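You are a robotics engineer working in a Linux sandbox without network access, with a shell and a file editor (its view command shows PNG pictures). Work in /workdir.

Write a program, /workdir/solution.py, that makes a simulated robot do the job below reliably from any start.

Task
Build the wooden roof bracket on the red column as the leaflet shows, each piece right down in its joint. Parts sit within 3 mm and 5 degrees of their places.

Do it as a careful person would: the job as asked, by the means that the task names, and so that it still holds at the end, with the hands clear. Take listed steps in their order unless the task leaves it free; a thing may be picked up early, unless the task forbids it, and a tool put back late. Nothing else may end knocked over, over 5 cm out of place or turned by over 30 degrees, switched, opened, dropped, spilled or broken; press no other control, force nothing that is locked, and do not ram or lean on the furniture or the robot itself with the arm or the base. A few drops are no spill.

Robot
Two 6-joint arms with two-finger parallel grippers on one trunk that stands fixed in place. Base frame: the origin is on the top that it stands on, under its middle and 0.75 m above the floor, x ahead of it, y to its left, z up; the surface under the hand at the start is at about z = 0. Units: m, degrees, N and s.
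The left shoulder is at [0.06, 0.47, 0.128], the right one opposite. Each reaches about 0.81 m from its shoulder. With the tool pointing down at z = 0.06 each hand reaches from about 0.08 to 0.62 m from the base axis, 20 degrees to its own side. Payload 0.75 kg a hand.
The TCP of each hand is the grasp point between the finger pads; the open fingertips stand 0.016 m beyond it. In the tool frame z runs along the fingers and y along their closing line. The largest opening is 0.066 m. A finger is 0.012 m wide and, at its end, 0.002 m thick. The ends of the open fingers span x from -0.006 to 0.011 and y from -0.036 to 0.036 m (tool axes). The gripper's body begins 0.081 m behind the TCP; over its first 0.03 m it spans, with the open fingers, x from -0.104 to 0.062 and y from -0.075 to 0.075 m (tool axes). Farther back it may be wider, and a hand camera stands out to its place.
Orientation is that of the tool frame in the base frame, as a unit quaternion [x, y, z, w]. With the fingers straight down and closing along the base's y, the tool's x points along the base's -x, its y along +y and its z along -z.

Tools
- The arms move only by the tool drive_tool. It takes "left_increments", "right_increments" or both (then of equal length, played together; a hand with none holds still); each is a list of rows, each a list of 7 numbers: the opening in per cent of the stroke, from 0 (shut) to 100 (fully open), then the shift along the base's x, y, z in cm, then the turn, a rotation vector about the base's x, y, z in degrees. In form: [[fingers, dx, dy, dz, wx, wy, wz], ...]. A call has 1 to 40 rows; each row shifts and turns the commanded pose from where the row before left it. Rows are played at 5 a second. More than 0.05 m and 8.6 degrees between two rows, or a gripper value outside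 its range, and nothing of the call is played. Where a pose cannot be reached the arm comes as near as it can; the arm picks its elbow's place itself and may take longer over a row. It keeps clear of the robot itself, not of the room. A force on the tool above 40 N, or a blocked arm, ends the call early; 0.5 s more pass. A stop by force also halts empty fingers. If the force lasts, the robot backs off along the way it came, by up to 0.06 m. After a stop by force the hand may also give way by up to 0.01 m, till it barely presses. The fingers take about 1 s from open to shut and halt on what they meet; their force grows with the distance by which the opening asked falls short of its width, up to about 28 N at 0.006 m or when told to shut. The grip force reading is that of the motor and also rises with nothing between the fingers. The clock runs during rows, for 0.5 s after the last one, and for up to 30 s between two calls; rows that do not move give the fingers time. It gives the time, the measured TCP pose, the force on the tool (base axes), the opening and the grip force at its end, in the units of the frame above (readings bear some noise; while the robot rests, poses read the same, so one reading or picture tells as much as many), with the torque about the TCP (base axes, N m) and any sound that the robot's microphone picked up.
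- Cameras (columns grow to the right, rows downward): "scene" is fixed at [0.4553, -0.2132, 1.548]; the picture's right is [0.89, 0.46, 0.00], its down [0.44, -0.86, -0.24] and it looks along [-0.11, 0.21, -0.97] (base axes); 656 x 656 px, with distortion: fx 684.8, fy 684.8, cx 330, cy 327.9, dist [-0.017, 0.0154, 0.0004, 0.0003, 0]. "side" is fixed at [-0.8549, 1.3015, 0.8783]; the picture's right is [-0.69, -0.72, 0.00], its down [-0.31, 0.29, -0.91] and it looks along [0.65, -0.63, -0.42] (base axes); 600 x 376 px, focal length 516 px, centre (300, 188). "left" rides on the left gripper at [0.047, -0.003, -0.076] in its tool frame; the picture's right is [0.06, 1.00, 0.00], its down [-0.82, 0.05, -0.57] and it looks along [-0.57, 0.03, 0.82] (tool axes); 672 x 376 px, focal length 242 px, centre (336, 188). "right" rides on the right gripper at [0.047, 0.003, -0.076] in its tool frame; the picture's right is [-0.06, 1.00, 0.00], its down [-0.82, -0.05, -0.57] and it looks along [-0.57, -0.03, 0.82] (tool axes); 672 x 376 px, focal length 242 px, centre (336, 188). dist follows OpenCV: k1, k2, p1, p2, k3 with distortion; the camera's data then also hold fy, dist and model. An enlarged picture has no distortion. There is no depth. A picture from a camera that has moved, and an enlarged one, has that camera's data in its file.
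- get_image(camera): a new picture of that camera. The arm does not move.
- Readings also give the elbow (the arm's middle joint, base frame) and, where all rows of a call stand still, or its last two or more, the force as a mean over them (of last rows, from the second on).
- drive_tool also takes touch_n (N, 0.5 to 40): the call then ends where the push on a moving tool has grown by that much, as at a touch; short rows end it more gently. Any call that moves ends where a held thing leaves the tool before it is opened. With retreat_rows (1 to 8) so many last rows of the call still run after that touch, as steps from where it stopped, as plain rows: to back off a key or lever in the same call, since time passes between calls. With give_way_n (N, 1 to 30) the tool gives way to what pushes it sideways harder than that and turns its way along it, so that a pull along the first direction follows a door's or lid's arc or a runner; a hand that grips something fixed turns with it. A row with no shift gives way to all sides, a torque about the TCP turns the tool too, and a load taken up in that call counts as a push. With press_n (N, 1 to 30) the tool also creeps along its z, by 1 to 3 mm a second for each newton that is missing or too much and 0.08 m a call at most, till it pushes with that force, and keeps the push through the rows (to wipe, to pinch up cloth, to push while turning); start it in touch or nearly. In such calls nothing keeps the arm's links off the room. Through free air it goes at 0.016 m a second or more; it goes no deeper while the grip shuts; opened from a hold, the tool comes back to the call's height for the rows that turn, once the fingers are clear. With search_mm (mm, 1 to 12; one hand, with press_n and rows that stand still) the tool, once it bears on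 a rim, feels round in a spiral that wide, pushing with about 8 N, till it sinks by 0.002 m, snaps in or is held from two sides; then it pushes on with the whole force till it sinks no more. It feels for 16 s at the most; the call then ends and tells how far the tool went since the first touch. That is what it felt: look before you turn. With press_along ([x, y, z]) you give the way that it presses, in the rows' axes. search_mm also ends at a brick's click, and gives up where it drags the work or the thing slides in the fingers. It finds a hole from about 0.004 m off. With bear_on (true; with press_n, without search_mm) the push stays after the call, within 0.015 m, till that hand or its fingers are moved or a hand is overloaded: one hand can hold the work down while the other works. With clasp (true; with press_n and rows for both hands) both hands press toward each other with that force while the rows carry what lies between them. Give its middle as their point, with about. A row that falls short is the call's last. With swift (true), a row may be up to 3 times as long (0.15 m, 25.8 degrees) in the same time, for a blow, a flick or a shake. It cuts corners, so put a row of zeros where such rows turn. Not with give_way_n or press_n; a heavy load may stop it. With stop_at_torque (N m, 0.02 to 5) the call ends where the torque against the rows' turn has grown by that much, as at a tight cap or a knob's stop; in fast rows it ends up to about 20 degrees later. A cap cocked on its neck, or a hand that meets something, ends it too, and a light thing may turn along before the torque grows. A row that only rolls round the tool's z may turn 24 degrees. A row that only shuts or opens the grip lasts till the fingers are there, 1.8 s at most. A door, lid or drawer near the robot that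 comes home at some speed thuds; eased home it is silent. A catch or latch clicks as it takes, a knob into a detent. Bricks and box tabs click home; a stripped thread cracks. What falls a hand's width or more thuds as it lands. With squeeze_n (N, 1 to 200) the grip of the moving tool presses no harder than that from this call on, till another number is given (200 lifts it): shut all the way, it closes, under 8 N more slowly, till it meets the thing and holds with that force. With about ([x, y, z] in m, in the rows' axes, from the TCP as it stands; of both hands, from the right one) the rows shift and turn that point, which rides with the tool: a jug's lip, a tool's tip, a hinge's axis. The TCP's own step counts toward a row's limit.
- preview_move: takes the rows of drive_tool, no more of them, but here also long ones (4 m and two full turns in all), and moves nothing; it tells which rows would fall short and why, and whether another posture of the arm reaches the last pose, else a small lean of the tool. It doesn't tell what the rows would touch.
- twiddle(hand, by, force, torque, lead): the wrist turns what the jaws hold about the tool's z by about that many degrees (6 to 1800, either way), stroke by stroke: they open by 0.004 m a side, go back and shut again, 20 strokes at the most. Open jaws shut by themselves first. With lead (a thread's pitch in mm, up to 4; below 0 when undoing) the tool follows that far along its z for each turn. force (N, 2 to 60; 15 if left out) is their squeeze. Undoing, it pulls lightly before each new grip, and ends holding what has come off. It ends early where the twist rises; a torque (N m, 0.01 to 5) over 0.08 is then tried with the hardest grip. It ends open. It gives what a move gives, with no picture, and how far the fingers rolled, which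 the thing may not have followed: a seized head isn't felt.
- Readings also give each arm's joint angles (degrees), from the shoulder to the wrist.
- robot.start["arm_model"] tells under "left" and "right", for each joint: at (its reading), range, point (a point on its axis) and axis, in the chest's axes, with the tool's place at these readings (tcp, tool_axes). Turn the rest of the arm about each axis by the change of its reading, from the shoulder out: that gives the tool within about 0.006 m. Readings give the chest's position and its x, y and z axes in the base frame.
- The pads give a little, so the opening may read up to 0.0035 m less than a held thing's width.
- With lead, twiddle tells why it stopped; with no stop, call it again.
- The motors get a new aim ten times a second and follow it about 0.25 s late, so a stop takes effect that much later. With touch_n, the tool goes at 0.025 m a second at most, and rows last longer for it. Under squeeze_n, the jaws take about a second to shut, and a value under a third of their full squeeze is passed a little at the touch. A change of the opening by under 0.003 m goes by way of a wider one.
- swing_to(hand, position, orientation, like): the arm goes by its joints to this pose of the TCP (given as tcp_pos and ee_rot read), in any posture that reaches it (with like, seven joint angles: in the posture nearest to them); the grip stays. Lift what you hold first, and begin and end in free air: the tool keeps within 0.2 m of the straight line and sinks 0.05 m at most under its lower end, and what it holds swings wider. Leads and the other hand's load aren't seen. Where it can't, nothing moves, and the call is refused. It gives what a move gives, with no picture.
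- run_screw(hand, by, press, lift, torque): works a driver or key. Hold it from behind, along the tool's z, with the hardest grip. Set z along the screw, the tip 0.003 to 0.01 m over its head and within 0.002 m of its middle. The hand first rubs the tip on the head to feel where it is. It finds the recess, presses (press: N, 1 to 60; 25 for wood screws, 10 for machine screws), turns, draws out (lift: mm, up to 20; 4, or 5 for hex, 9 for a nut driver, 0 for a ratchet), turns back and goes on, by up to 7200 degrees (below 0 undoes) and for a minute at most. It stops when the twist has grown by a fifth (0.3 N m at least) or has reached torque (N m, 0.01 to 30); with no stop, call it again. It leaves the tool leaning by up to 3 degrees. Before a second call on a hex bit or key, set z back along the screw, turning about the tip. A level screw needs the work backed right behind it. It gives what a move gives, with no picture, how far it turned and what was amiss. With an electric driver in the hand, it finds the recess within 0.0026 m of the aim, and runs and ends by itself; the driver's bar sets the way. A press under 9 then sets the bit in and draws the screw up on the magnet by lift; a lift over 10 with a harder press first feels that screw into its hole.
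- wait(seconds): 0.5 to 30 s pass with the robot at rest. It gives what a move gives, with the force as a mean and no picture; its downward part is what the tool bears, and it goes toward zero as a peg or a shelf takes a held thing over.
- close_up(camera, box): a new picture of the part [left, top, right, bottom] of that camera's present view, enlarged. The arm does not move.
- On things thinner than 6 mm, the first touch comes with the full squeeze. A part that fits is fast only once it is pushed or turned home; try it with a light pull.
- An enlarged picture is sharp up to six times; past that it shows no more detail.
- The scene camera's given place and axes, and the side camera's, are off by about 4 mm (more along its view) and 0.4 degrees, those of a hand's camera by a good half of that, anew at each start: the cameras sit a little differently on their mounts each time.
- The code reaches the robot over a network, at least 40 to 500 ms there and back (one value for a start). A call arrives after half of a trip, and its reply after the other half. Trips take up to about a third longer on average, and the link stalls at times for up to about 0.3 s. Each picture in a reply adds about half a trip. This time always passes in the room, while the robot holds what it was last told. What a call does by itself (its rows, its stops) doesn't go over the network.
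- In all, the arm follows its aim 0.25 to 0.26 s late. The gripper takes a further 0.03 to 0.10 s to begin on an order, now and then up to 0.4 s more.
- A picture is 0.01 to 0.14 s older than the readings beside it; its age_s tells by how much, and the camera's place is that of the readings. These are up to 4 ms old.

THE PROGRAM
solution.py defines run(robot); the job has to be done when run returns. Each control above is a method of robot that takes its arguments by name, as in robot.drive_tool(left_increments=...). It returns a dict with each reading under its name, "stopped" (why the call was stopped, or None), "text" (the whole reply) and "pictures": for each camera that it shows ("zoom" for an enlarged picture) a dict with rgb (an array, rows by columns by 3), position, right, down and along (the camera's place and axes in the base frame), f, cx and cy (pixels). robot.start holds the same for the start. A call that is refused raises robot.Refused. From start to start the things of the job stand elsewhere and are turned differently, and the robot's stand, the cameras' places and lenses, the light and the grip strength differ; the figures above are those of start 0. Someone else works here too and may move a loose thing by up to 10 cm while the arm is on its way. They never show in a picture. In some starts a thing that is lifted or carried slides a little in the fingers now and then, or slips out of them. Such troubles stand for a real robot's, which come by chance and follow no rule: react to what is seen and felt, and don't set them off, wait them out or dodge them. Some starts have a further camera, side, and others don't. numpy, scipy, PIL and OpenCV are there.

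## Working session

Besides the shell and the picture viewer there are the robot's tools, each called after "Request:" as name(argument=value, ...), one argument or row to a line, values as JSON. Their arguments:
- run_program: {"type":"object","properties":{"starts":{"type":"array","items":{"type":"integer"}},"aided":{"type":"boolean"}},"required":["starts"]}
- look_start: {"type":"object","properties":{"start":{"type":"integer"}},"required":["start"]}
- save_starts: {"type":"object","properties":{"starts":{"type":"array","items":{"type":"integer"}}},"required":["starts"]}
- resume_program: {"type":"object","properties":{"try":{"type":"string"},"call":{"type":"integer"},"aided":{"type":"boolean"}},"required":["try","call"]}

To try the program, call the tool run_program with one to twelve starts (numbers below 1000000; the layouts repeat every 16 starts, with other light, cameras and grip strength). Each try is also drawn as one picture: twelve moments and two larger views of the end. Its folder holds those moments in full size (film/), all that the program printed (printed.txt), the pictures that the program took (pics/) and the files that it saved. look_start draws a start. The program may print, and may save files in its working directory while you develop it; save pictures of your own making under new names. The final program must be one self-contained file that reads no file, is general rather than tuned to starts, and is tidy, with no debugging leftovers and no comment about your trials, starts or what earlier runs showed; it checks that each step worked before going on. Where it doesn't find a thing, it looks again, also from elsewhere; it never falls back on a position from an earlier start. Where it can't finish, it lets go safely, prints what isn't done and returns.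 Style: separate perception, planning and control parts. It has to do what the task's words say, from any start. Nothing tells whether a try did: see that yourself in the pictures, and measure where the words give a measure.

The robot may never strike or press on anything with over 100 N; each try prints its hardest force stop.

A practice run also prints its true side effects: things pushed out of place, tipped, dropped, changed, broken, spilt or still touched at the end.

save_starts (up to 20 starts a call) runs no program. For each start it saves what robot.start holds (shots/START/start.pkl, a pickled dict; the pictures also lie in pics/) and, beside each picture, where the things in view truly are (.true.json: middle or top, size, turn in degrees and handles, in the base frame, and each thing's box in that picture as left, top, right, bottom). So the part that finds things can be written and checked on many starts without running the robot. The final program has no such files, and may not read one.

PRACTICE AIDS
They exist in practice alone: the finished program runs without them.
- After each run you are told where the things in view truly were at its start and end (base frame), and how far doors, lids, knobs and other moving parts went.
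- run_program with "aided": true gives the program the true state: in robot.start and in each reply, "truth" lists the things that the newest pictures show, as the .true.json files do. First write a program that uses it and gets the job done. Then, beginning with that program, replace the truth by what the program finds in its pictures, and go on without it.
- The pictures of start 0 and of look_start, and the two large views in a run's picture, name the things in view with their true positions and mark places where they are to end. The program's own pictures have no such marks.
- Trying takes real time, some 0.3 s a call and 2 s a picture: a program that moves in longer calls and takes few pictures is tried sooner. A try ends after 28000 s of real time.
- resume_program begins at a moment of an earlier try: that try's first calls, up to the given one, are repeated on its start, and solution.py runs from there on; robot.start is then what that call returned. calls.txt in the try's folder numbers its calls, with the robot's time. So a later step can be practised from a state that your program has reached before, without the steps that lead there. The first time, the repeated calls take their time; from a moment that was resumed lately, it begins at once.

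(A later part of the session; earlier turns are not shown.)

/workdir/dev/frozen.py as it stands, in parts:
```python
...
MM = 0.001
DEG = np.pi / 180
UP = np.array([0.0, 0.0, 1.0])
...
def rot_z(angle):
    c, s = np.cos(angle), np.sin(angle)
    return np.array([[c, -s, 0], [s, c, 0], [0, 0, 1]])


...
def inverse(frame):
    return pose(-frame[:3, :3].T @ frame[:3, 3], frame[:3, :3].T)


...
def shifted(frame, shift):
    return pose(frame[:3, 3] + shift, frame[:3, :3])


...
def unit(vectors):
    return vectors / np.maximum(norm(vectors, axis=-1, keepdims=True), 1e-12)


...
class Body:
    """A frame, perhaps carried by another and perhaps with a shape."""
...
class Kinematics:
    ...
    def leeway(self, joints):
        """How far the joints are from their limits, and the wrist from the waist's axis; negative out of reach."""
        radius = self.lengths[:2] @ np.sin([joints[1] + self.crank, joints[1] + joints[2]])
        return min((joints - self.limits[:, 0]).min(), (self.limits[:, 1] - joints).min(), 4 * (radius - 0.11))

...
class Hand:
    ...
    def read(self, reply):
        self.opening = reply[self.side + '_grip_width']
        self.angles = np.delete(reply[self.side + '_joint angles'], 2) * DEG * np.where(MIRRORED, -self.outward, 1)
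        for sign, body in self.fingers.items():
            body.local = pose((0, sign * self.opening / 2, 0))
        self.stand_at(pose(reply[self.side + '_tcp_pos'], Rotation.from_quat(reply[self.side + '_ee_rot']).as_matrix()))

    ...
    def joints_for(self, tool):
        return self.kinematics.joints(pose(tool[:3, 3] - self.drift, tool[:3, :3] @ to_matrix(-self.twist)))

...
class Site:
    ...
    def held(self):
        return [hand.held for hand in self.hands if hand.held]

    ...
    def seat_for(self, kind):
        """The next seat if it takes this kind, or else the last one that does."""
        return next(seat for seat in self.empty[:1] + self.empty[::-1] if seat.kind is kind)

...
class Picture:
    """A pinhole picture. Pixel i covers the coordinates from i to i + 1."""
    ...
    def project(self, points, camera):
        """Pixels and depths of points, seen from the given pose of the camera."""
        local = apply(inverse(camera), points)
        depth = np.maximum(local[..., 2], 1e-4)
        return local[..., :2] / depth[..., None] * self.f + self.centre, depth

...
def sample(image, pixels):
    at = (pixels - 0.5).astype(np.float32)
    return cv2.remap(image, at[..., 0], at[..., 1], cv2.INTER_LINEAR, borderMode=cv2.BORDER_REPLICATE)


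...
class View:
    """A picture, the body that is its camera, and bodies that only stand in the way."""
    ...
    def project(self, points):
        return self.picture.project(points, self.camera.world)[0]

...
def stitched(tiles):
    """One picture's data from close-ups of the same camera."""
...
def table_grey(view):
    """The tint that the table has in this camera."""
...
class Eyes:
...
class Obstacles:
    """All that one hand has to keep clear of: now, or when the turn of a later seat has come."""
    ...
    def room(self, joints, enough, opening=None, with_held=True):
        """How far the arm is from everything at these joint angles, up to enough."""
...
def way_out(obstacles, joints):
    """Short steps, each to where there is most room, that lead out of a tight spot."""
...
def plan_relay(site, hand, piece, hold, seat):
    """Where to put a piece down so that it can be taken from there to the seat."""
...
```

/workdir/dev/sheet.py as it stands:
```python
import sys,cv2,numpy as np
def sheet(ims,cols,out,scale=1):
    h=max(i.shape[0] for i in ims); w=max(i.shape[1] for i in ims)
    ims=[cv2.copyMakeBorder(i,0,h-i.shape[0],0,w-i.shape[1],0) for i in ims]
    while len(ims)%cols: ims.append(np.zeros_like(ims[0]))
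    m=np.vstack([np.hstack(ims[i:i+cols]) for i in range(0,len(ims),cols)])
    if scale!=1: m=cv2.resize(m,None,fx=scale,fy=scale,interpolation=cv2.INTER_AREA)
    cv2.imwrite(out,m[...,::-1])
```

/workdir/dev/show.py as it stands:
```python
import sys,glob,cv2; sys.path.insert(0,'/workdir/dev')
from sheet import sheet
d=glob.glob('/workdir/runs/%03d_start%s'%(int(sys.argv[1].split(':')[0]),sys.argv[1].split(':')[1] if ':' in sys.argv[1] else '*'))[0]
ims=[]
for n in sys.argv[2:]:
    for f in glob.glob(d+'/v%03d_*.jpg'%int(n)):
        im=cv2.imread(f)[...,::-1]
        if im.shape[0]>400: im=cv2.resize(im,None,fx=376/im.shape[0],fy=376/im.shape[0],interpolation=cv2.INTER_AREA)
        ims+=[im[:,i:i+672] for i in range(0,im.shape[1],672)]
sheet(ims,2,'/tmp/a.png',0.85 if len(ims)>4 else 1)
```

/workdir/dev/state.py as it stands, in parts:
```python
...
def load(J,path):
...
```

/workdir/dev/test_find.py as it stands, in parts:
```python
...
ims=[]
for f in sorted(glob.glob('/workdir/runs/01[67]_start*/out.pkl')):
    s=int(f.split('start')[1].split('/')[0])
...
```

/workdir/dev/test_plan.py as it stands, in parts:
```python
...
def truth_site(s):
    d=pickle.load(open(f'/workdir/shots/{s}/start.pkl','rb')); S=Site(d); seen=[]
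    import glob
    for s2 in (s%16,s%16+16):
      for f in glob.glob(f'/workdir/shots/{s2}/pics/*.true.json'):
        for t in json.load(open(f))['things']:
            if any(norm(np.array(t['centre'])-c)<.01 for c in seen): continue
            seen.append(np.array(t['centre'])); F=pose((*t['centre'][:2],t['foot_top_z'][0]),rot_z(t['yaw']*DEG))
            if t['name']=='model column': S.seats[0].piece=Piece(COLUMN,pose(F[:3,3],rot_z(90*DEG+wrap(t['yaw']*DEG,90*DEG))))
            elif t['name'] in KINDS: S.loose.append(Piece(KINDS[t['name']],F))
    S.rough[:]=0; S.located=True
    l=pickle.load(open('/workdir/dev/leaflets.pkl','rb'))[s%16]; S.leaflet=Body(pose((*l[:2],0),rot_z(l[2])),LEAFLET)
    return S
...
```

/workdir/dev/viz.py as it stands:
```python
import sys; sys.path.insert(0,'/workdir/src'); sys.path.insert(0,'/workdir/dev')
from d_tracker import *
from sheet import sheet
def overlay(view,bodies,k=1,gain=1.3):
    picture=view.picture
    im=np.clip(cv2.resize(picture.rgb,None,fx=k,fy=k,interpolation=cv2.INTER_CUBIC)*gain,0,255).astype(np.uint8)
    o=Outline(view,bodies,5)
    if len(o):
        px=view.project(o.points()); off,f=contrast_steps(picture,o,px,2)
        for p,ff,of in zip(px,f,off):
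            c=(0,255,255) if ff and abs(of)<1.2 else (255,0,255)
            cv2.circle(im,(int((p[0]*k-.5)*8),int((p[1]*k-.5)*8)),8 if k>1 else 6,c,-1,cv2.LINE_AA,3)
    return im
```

View /tmp/b.png

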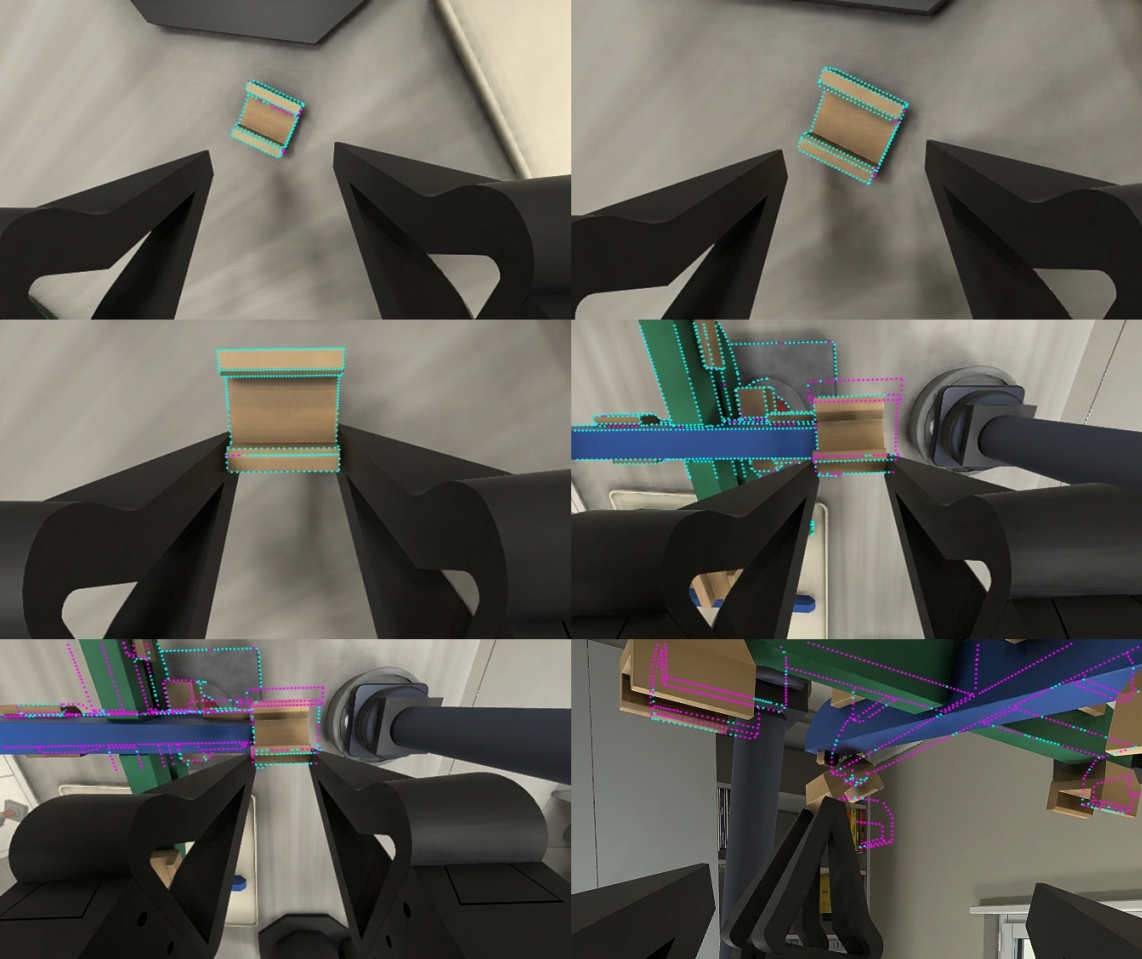

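View /tmp/a.png

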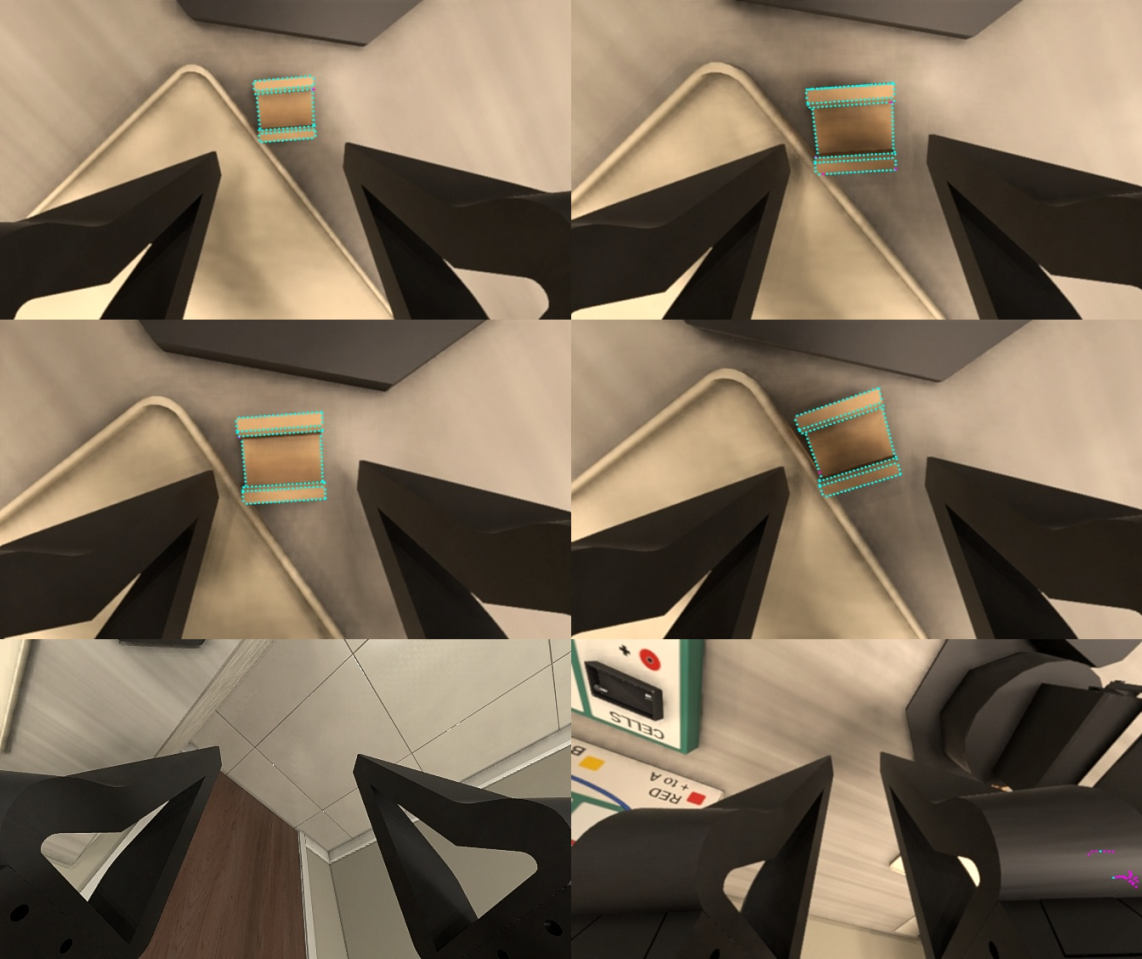

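```bash
cd /workdir; python3 - <<'EOF'
import json,glob
for s in range(16):
    for t in json.load(open(f'shots/{s}/pics/000_scene.true.json'))['things']:
        if 'tray' in t['name']: print(s,{k:v for k,v in t.items() if k!='box'})
print({t['name'] for s in range(32) for f in glob.glob(f'shots/{s}/pics/*.true.json') for t in json.load(open(f))['things']})
EOF
python3 - <<'EOF'
import pickle
T=pickle.load(open('/workdir/runs/029_start8/truth.pkl','rb')); seen=set()
for c,t in T:
    for x in t:
        if 'tray' in x['name'] and x['name'] not in seen: seen.add(x['name']); print(c,x)
EOF
for r in 3 0 8; do echo == $r; grep -B9 -A6 -E "SETBACK.*(shifted|do not get|not where)" runs/029_start$r/log.txt | cut -c1-150; done
```

```text
{'blue beam', 'model column', 'long green arm', 'long blue arm', 'small block', 'large block', 'short green arm', 'green beam', 'short blue arm'}
== 3
c321 settle 6 True [-0.2 -0.2 -0.2 0. -0.2 -0.1]
c323 v72 held 0.94 built 0.92 ERR [0.6 0.7 8.9 -0.4 0.3 0.1] L[-0.4 0.7 -0.3]
c325 sink 2 True 1.2
c327 v73 held 0.92 built 0.91 ERR [0.2 0.2 3.3 0.1 -0.1 -0.2] L[-0.4 0.8 -0.3]
c328 sink 1 True 0.5
c332 v74 built 0.96 SEAT [0.4 -0.3 0.2 0.1 -0.1 -0.4] 0.99 each 126/140 262/276 196/205 189/193 145/153 173/184 90/92 332/334 L[-0.6 0.5 -0.4]
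c332 PICK left long green arm [284.3 226.4 13.5] cost 3.6 tool z [ 0. 0. -57.3] manner 0 t 419
c333 travel left off [0.7 3.4 -2. ]
c334 v75 F FAILED l d[-9 5 2] t[1 0 -2] loose 0.05 built 0.35 L[-0.6 0.5 -0.4]
c334 SETBACK the long green arm is not where it was
c335 travel left off [1.7 -1.5 0.4]
c337 travel right off [-0.4 0.3 1.1]
c341 v76 FOUND 7 missing {'small block': 1} tilted []
c342 travel left off [-0.1 -0.1 -0.9]
c343 v77 F l d[-11 4 2] t[2 -1 -2] loose 0.96 built 0.89 L[0.1 0.3 -0. ]
c343 v78 FOUND 7 missing {'small block': 1} tilted []
--
c502 PICK right small block [527.9 -295.7 12.2] cost 6.2 tool z [-0. -23.3 -52.3] manner 0 t 698
c503 travel right off [-0.1 -1.7 3.6]
c504 v134 F r d[-14 10 4] t[-1 -2 1] loose 0.96
c506 v135 loose 0.98
c507 settle 1 True [0.1 -0.2 0.1 0.1 -0.2 0. ]
c511 v136 inhand 0.95 pad [0.1 -2.6 10. ] axis z [-0.1 24. -52. ] w 27.0
c511 FIT right 12 small block [275.5 0.8 162.4] cost 2.8
c512 travel right off [-0. 1.1 4.1]
c513 v137 F r d[-9 13 4] t[-1 1 0] held 0.92 built 0.91 ERR [-3.6 0.7 48.1 -5.4 2.7 0.5] L[0.3 0.2 0.4]
c513 SETBACK the small block has shifted in the fingers
c513 PUT right
c514 travel right off [-0.5 -0.9 -0.1]
c515 v138 F r d[-12 11 1] t[0 -2 1] held 0.95
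c520 sink 4 False 16.1
c522 down at [359.6 -273.9 10. ]
c522 PICK right small block [359.6 -273.9 10. ] cost 3.4 tool z [ 9.9 0. -56.4] manner 0 t 738
== 0
c395 sink 1 True -1.9
c395 sink 0 True 0.1
c399 v91 built 0.93 SEAT [0.3 -0.6 0.1 -1.2 -0.1 0.2] 0.93 each 54/57 126/146 62/69 79/80 128/146 80/87 100/100 167/169 445/485 399/425 L[0.1 0.1 -0.6
c399 PICK right small block [244.5 -261.9 13.5] cost 3.6 tool z [19.6 0. -53.8] manner 0 t 441
c400 travel right off [0.5 1. -0.2]
c401 v92 F r d[5 11 3] t[2 -1 0] loose 0.94
c403 v93 loose 0.90
c404 settle 1 True [-0.3 0.1 0.3 -0. 0. 0.1]
c409 settle 4 False [0.2 0.3 2.5 -0.1 0.1 -0.1]
c409 SETBACK the fingers do not get down beside the small block
c410 PICK right small block [328. -376.1 11.7] cost 3.6 tool z [19.6 0. -53.8] manner 0 t 454
c411 travel right off [1.3 1.8 -0.4]
c412 v94 F r d[0 14 1] t[-1 0 0] loose 0.94
c414 v95 loose 0.94
c416 settle 2 True [0.2 -0.3 0. 0.2 -0.1 -0. ]
c418 settle 1 True [0.1 0.5 -0.1 -0.2 -0. 0. ]
== 8
c421 v123 held 0.89 built 0.92 ERR [0.7 0.1 8.8 0.1 1.4 -0. ] L[0.2 0.3 -0.8]
c422 sink 1 True 0.5
c424 v124 held 0.83 built 0.93 ERR [0.1 0. 3.1 0.2 0.8 -0.2] L[0. 0.3 -0.6]
c425 sink 1 True 0.9
c429 v125 built 0.92 SEAT [0.2 0.2 0.1 -0.1 0.2 -0.2] 0.92 each 107/121 58/62 33/36 37/37 15/15 106/117 77/83 33/38 230/261 216/219 0/0 327/351 L[-0.3
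c429 PICK right small block [ 81.4 -281.9 11.5] cost 9.1 tool z [ 0. 0. -57.3] manner 0 t 533
c430 travel right off [4.1 0.3 6.4]
c431 v126 F r d[-18 2 4] t[2 -3 1] loose 0.95
c433 v127 FAILED loose 0.00
c433 SETBACK the small block is not where it was
c434 travel left off [-1.6 -0.7 0.4]
c435 travel right off [4.3 -2.3 -5.2]
c439 v128 FOUND 2 missing {'small block': 1, 'blue beam': 1} tilted []
c440 travel right off [1.8 -1.6 3.8]
c441 v129 F r d[-4 -2 1] t[1 0 0]
c441 v130 FOUND 2 missing {'small block': 1, 'blue beam': 1} tilted []
```

```bash
cd /workdir; grep -E "FOUND|PICK|SETBACK|PUT" runs/029_start8/log.txt | cut -c1-130 | tail -48 | awk '{printf "%s | ", $0} END{print ""}' | sed 's/tilted \[\]//g; s/missing //g; s/tool z[^m]*//g'; python3 dev/show.py 029:8 126 127 128 130; cp /tmp/a.png /tmp/b.png; python3 dev/show.py 029:3 75 76 
```

```text
c447 v136 FOUND 2 {'small block': 1, 'blue beam': 1}  | c449 v138 FOUND 2 {'small block': 1, 'blue beam': 1}  | c451 v140 FOUND 2 {'small block': 1, 'blue beam': 1}  | c453 v142 FOUND 2 {'small block': 1, 'blue beam': 1}  | c455 v144 FOUND 2 {'small block': 1, 'blue beam': 1}  | c457 v146 FOUND 2 {'small block': 1, 'blue beam': 1}  | c459 v148 FOUND 2 {'small block': 1, 'blue beam': 1}  | c461 v150 FOUND 2 {'small block': 1, 'blue beam': 1}  | c463 v152 FOUND 2 {'small block': 1, 'blue beam': 1}  | c463 PICK left small block [ 99.8 -194.6 11.4] cost 6.3 manner 0 t 577 | c496 v161 FOUND 1 {'small block': 1, 'blue beam': 1}  | c498 v163 FOUND 1 {'small block': 1, 'blue beam': 1}  | c500 v165 FOUND 1 {'small block': 1, 'blue beam': 1}  | c502 v167 FOUND 1 {'small block': 1, 'blue beam': 1}  | c504 v169 FOUND 1 {'small block': 1, 'blue beam': 1}  | c506 v171 FOUND 1 {'small block': 1, 'blue beam': 1}  | c508 v173 FOUND 1 {'small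 block': 1, 'blue beam': 1}  | c510 v175 FOUND 1 {'small block': 1, 'blue beam': 1}  | c512 v177 FOUND 1 {'small block': 1, 'blue beam': 1}  | c514 v179 FOUND 1 {'small block': 1, 'blue beam': 1}  | c516 v181 FOUND 1 {'small block': 1, 'blue beam': 1}  | c518 v183 FOUND 1 {'small block': 1, 'blue beam': 1}  | c520 v185 FOUND 1 {'small block': 1, 'blue beam': 1}  | c520 SETBACK no small block is in sight | c529 v186 FOUND 1 {'small block': 1, 'blue beam': 1}  | c531 v188 FOUND 1 {'small block': 1, 'blue beam': 1}  | c533 v190 FOUND 1 {'small block': 1, 'blue beam': 1}  | c535 v192 FOUND 1 {'small block': 1, 'blue beam': 1}  | c537 v194 FOUND 1 {'small block': 1, 'blue beam': 1}  | c539 v196 FOUND 1 {'small block': 1, 'blue beam': 1}  | c541 v198 FOUND 1 {'small block': 1, 'blue beam': 1}  | c543 v200 FOUND 1 {'small block': 1, 'blue beam': 1}  | c545 v202 FOUND 1 {'small block': 1, 'blue beam': 1}  | c547 v204 FOUND 1 {'small block': 1, 'blue beam': 1}  | c549 v206 FOUND 1 {'small block': 1, 'blue beam': 1}  | c551 v208 FOUND 1 {'small block': 1, 'blue beam': 1}  | c553 v210 FOUND 1 {'small block': 1, 'blue beam': 1}  | c553 SETBACK no small block is in sight | c563 v211 FOUND 1 {'small block': 1, 'blue beam': 1}  | c565 v213 FOUND 1 {'small block': 1, 'blue beam': 1}  | c567 v215 FOUND 2 {'small block': 1}  | c569 v217 FOUND 2 {'small block': 1}  | c571 v219 FOUND 2 {'small block': 1}  | c573 v221 FOUND 2 {'small block': 1}  | c575 v223 FOUND 3 {}  | c575 PICK left small block [4.6 80.1 11.4] cost 6.6 manner 0 t 750 | c608 PICK left green beam [301. 326.5 13.9] cost 2.7 manner 0 t 790 | c645 PICK left blue beam [303. 466.5 12.8] cost 3.5 manner 0 t 829 | 
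```

View /tmp/b.png

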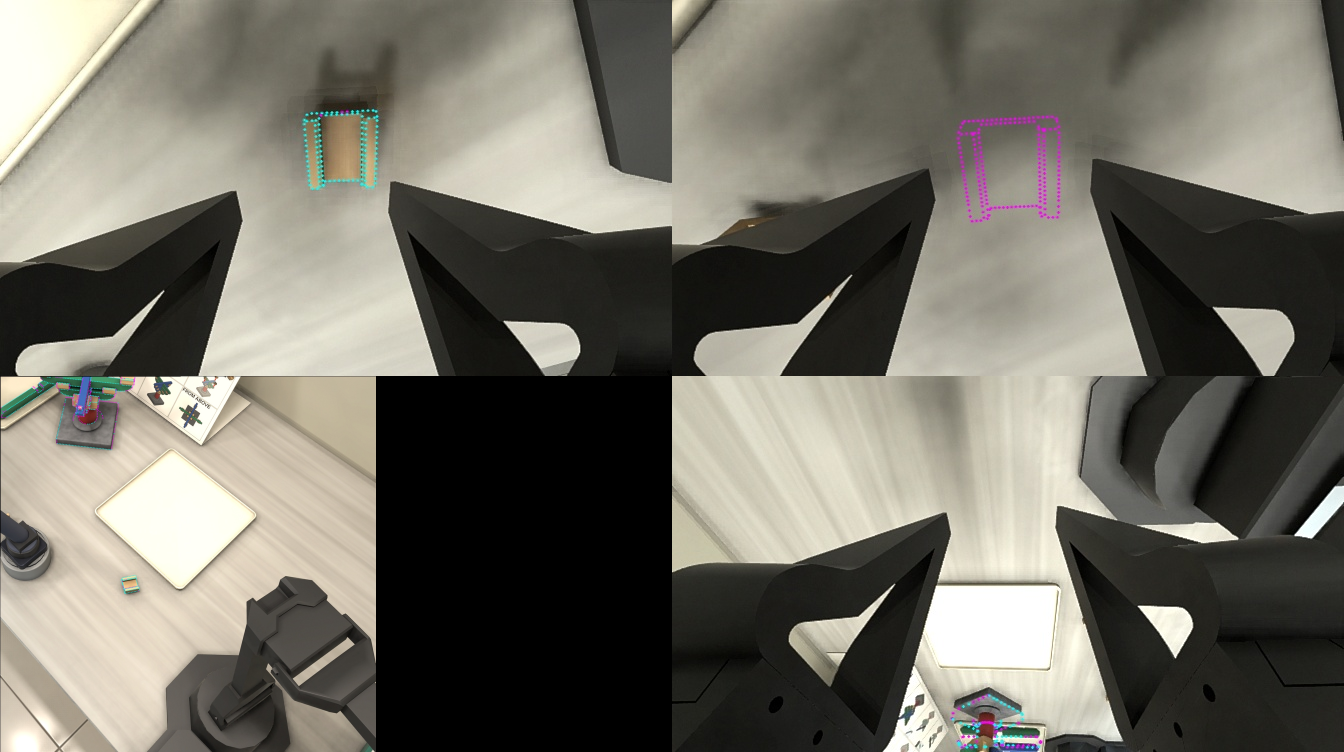

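View /tmp/a.png

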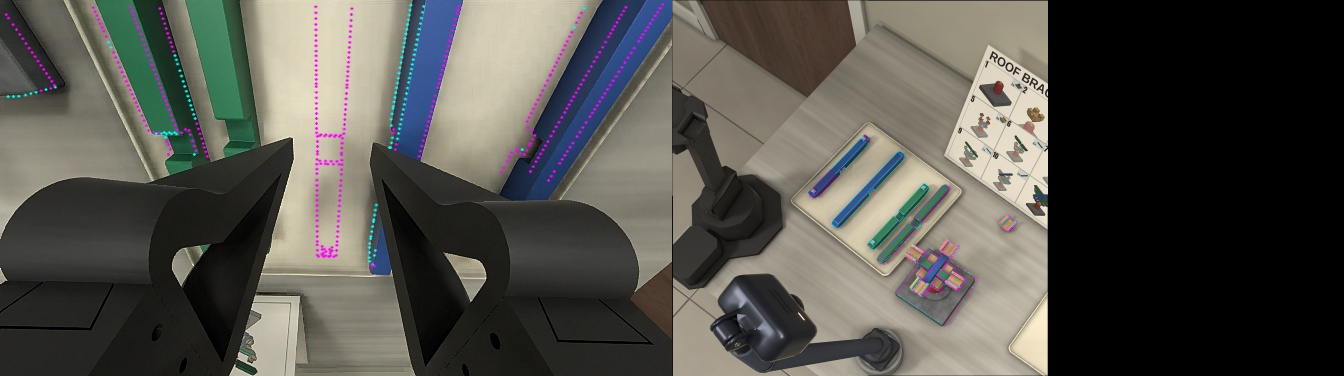

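```bash
cd /workdir; cat > /tmp/t.py <<'EOF'
import sys,re,glob; sys.path.insert(0,'/workdir/dev')
from test_plan import *
from sheet import sheet
from scipy.optimize import minimize
ims=[]
for f in sorted(glob.glob('/workdir/runs/01[67]_start*/out.pkl')):
    s=int(f.split('start')[1].split('/')[0]); o=pickle.load(open(f,'rb'))
    pic=Picture(stitched([d for b,d in o['tiles']]),np.zeros(2)); view=View(pic,Body(pic.camera),[]); pic.grey=table_grey(view)
    light=np.log(pic.smooth.mean(2)+5); sh=np.linspace(.08,.92,24)[:,None]
    def score(x,w):
        C=np.array([(1,1,0),(1,-1,0),(-1,-1,0),(-1,1,0)])*[x[3]/2,x[4]/2,0]+[0,0,.012]
        rim=np.vstack([C[i-1]+sh*(C[i]-C[i-1]) for i in range(4)]); inw=np.repeat([unit(C[(i+1)%4]-C[i]) for i in range(4)],24,0)
        at=lambda p:sample(light,view.project(p@rot_z(x[2]).T+[x[0],x[1],0])[None])
        return np.clip(at(rim+w*inw)-at(rim-w*inw),-.1,.3).mean()
    res=[]
    for y0,size in ((.33,(.285,.305)),(-.28,(.25,.25))):
        best=max(((score(x,.008),x) for x in [(a,y0+b,c,*size) for a in np.arange(.22,.45,.01) for b in np.arange(-.16,.16,.01) for c in (-.05,0,.05)]))[1]
        for w in (.005,.002): best=minimize(lambda x:-score(x,w),best,method='Nelder-Mead',options=dict(initial_simplex=np.vstack([best,best+np.diag([.004,.004,.02,.006,.006])]),xatol=1e-4,fatol=1e-4)).x
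        res.append(np.r_[best*[1e3,1e3,57.3,1e3,1e3],score(best,.002)])
    print(s,*res)
    if len(ims)<4:
        x=res[1]; g=np.stack(np.meshgrid(np.arange(-.15,-.05,.0004),np.arange(-.15,-.05,.0004),indexing='ij'),-1); P=np.dstack([g,np.full(g.shape[:2],.012)])@rot_z(x[2]/57.3).T+[x[0]/1e3,x[1]/1e3,0]
        ims.append(sample(pic.rgb,view.project(P)))
sheet(ims,4,'/tmp/a.png')
EOF
python3 /tmp/t.py
```

```text
23 [298.67 425.25   0.03 276.94 300.04   0.29] [ 290.28 -145.94    0.    248.82  247.46    0.28]
24 [304.08 484.54   0.21 278.97 308.83   0.22] [ 291.46 -141.01   -0.26  250.99  250.18    0.3 ]
0 [343.31 452.46  -1.13 282.52 331.     0.24] [ 351.58 -182.52   -0.26  241.98  250.6     0.3 ]
1 [272.25 396.2    0.75 288.49 315.12   0.15] [ 281.92 -231.78    0.08  250.26  244.14    0.3 ]
10 [331.05 323.81  -7.62 271.8  294.67   0.3 ] [ 348.6  -288.84    0.63  243.87  243.27    0.3 ]
2 [349.7  287.95  -0.48 280.84 311.27   0.22] [ 334.07 -303.33   -0.47  251.52  250.98    0.3 ]
27 [323.42 491.98   1.23 283.08 313.65   0.2 ] [ 341.71 -136.13   -0.07  251.25  265.81    0.14]
28 [370.2  451.92   0.38 286.66 309.85   0.16] [ 361.99 -274.69    0.4   243.75  241.7     0.3 ]
29 [327.15 334.38  -1.29 278.06 309.09   0.2 ] [ 331.43 -288.17    0.05  249.33  251.87    0.3 ]
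3 [285.42 297.08  -3.41 279.15 305.32   0.21] [ 281.7  -331.49   -0.21  251.26  250.78    0.29]
4 [371.31 295.02  -0.49 284.38 294.15   0.23] [ 347.97 -288.31   -0.25  250.75  244.63    0.3 ]
5 [354.09 298.6    0.04 277.84 308.79   0.22] [ 350.29 -284.56    0.58  241.13  241.92    0.3 ]
6 [371.21 299.94  -0.04 281.57 301.06   0.3 ] [ 359.91 -282.79   -0.12  252.02  245.68    0.22]
9 [328.74 337.01  -0.5  274.94 313.2    0.16] [ 343.22 -195.34   -0.44  250.82  242.05    0.3 ]
```

View /tmp/a.png

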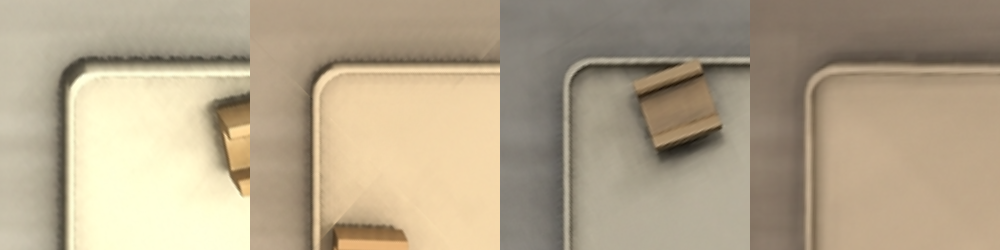

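```bash
cd /workdir; python3 - <<'EOF'
s=open('/tmp/t.py').read()
s=s.replace("        return np.clip(at(rim+w*inw)-at(rim-w*inw),-.1,.3).mean()","        return np.clip(at(rim+w*inw)-at(rim-w*inw),-.1,.3).mean() if w>.004 else np.clip(at(rim)-np.maximum(at(rim+w*inw)-.05,at(rim-w*inw)),-.1,.3).mean()+np.clip(2*at(rim)-at(rim+w*inw)-at(rim-w*inw),-.1,.6).mean()")
s=s.replace("        for w in (.005,.002): best=minimize","""        best=np.array(best)
        for it in range(3):
            best[2]=max((score(np.r_[best[:2],a,best[3:]],.006),a) for a in best[2]+np.arange(-.06,.06,.005))[1]
            for k in (0,1):
                for sg in (-1,1):
                    mv=lambda d:best+np.r_[(rot_z(best[2])[:2,k])*sg*d/2,0,np.eye(2)[k]*d]
                    best=mv(max((score(mv(d),.0035),d) for d in np.arange(-.016,.016,.001))[1])
        for w in (.0035,): best=minimize""").replace("[.004,.004,.02,.006,.006]","[.001,.001,.005,.001,.001]").replace("score(best,.002)","score(best,.0035)").replace("(-.05,0,.05)","(-.1,-.05,0,.05,.1)")
open('/tmp/t.py','w').write(s)
EOF
python3 /tmp/t.py
```

```text
23 [299.06 427.8   -0.02 272.24 290.44   0.69] [ 290.99 -145.85    0.09  243.63  243.15    0.76]
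24 [303.92 480.39  -0.1  275.63 264.06   0.54] [ 292.2  -141.06   -0.2   245.95  246.24    0.82]
0 [342.74 452.38  -1.13 277.39 324.22   0.46] [ 348.37 -182.52   -0.04  246.8   246.86    0.84]
1 [267.16 376.84   1.06 276.13 270.94   0.47] [ 282.67 -235.39    0.01  245.81  246.85    0.8 ]
10 [326.78 320.76  -7.51 277.35 297.6    0.87] [ 345.37 -292.6     0.41  246.96  247.3     0.83]
2 [350.34 282.64  -0.71 276.8  297.18   0.85] [ 334.07 -302.84   -0.66  247.44  248.03    0.82]
27 [323.42 490.58   1.49 278.85 306.57   0.47] [ 342.44 -124.45   -0.05  247.96  178.85    0.59]
28 [370.6  446.62   0.09 269.84 318.04   0.37] [ 358.27 -277.94   -0.06  245.82  245.8     0.82]
29 [326.15 290.65  -1.61 276.29 303.56   0.52] [ 330.71 -288.47   -0.07  246.2   246.5     0.81]
3 [284.95 285.15  -3.29 276.24 274.19   0.54] [ 281.74 -331.3    -0.26  246.34  247.38    0.83]
4 [363.79 292.58  -0.56 278.41 298.23   0.89] [ 348.57 -292.07   -0.53  247.66  246.62    0.84]
5 [354.67 294.16   0.27 275.61 296.16   0.88] [ 347.82 -287.74    0.31  245.67  245.53    0.82]
6 [370.85 300.06  -0.07 278.86 297.35   0.82] [ 359.72 -285.82    0.    248.69  247.81    0.63]
9 [325.95 344.03  -0.52 277.79 260.13   0.52] [ 342.63 -198.61   -0.35  247.86  247.01    0.82]
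```

```bash
cd /workdir; cat > dev/env.py <<'EOF'
"""Dev only: from env import *  gives the joined code as J, and load()."""
import sys,os,glob,pickle,json,time,importlib.util; sys.path.insert(0,'/workdir/dev')
spec=importlib.util.spec_from_file_location('job','/workdir/dev/frozen.py'); J=importlib.util.module_from_spec(spec); sys.modules['job']=J
for m in 'a_geometry b_parts c_model d_tracker e_finder f_eyes g_planner h_drive i_job'.split(): sys.modules[m]=J
spec.loader.exec_module(J)
from job import *
import state
from viz import overlay
from sheet import sheet
np.set_printoptions(precision=1,suppress=True,linewidth=200)
def load(run,start,name): return state.load(J,sorted(glob.glob('/workdir/runs/%03d_start%d/s%s*.pkl'%(run,start,name)))[0])
def eyes_for(run,start,snap):
    class R: pass
    R.start={'pictures':{n:dict(json.load(open('/workdir/runs/%03d_start%d/pics/000_%s.json'%(run,start,n))),rgb=cv2.imread('/workdir/runs/%03d_start%d/pics/000_%s.png'%(run,start,n))[...,::-1].copy()) for n in ('left','right','scene')}}
    e=Eyes(R,snap[0]); e.greys,e.interest=snap[1:3]; return e
EOF
cat > /tmp/t.py <<'EOF'
import sys; sys.path.insert(0,'/workdir/dev')
from env import *
S=load(29,3,'0573_adv')[0]; h=S.hands[1]
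O=Obstacles(S,h,other_hand=True)
print(h.joints/DEG,h.kinematics.leeway(h.joints)/DEG,O.room(h.joints,.05)*1000)
p=plan_relay(S,h,h.held,inverse(h.held.local),S.seat_for(h.held.kind)); g=h.joints_for(shifted(p.frame@p.hold,45*MM*UP)); print(g/DEG,O.room(g,.05)*1000,np.array(way_out(O,h.joints))/DEG)
EOF
python3 /tmp/t.py
```

```text
[ 87.8  38.3  47.3  -8.6 125.4  -5.9] -4.44334450912273 25.229930033320887
[  3.   12.8 124.4  58.7  64.9  54.9] 50.0 [[ 87.8  34.3  47.3  -8.6 125.4  -5.9]]
```

```bash
cd /workdir; ls; ls dev src runs | head -100; wc -l src/*.py
```

```text
dev
pics
runs
shots
solution.py
src
start0
dev:
__pycache__
base.py
build.py
bundle.py
bundle2.py
ctl.py
edit.py
env.py
exp_body.py
exp_id.py
exp_id2.py
exp_id3.py
fitfinger.py
fitgeo.py
frozen.py
hooks.py
leaflets.pkl
motion.py
old_drive.py
parts_param.py
plot.py
sheet.py
show.py
sim_arm.py
state.py
test_find.py
test_plan.py
tint.py
viz.py

runs:
002_start0
003_start1
004_start0
005_start0
006_start0
007_start0
008_start0
009_start0
010_start0
011_start0
012_start0
014_start0
015_start7
016_start23
016_start24
017_start0
017_start1
017_start10
017_start2
017_start27
017_start28
017_start29
017_start3
017_start4
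017_start5
017_start6
017_start9
018_start1
019_start1
020_start1
021_start1
021_start2
021_start5
021_start6
022_start1
023_start1
023_start17
024_start1
025_start1
026_start1
027_start0
027_start1
027_start3
027_start8
028_start1
028_start2
029_start0
029_start14
029_start3
029_start8

src:
__pycache__
a_geometry.py
b_parts.py
c_model.py
d_tracker.py
e_finder.py
f_eyes.py
g_planner.py
h_drive.py
i_job.py
   229 src/a_geometry.py
   139 src/b_parts.py
   278 src/c_model.py
   285 src/d_tracker.py
   195 src/e_finder.py
   202 src/f_eyes.py
   342 src/g_planner.py
   178 src/h_drive.py
   309 src/i_job.py
  2157 total
```

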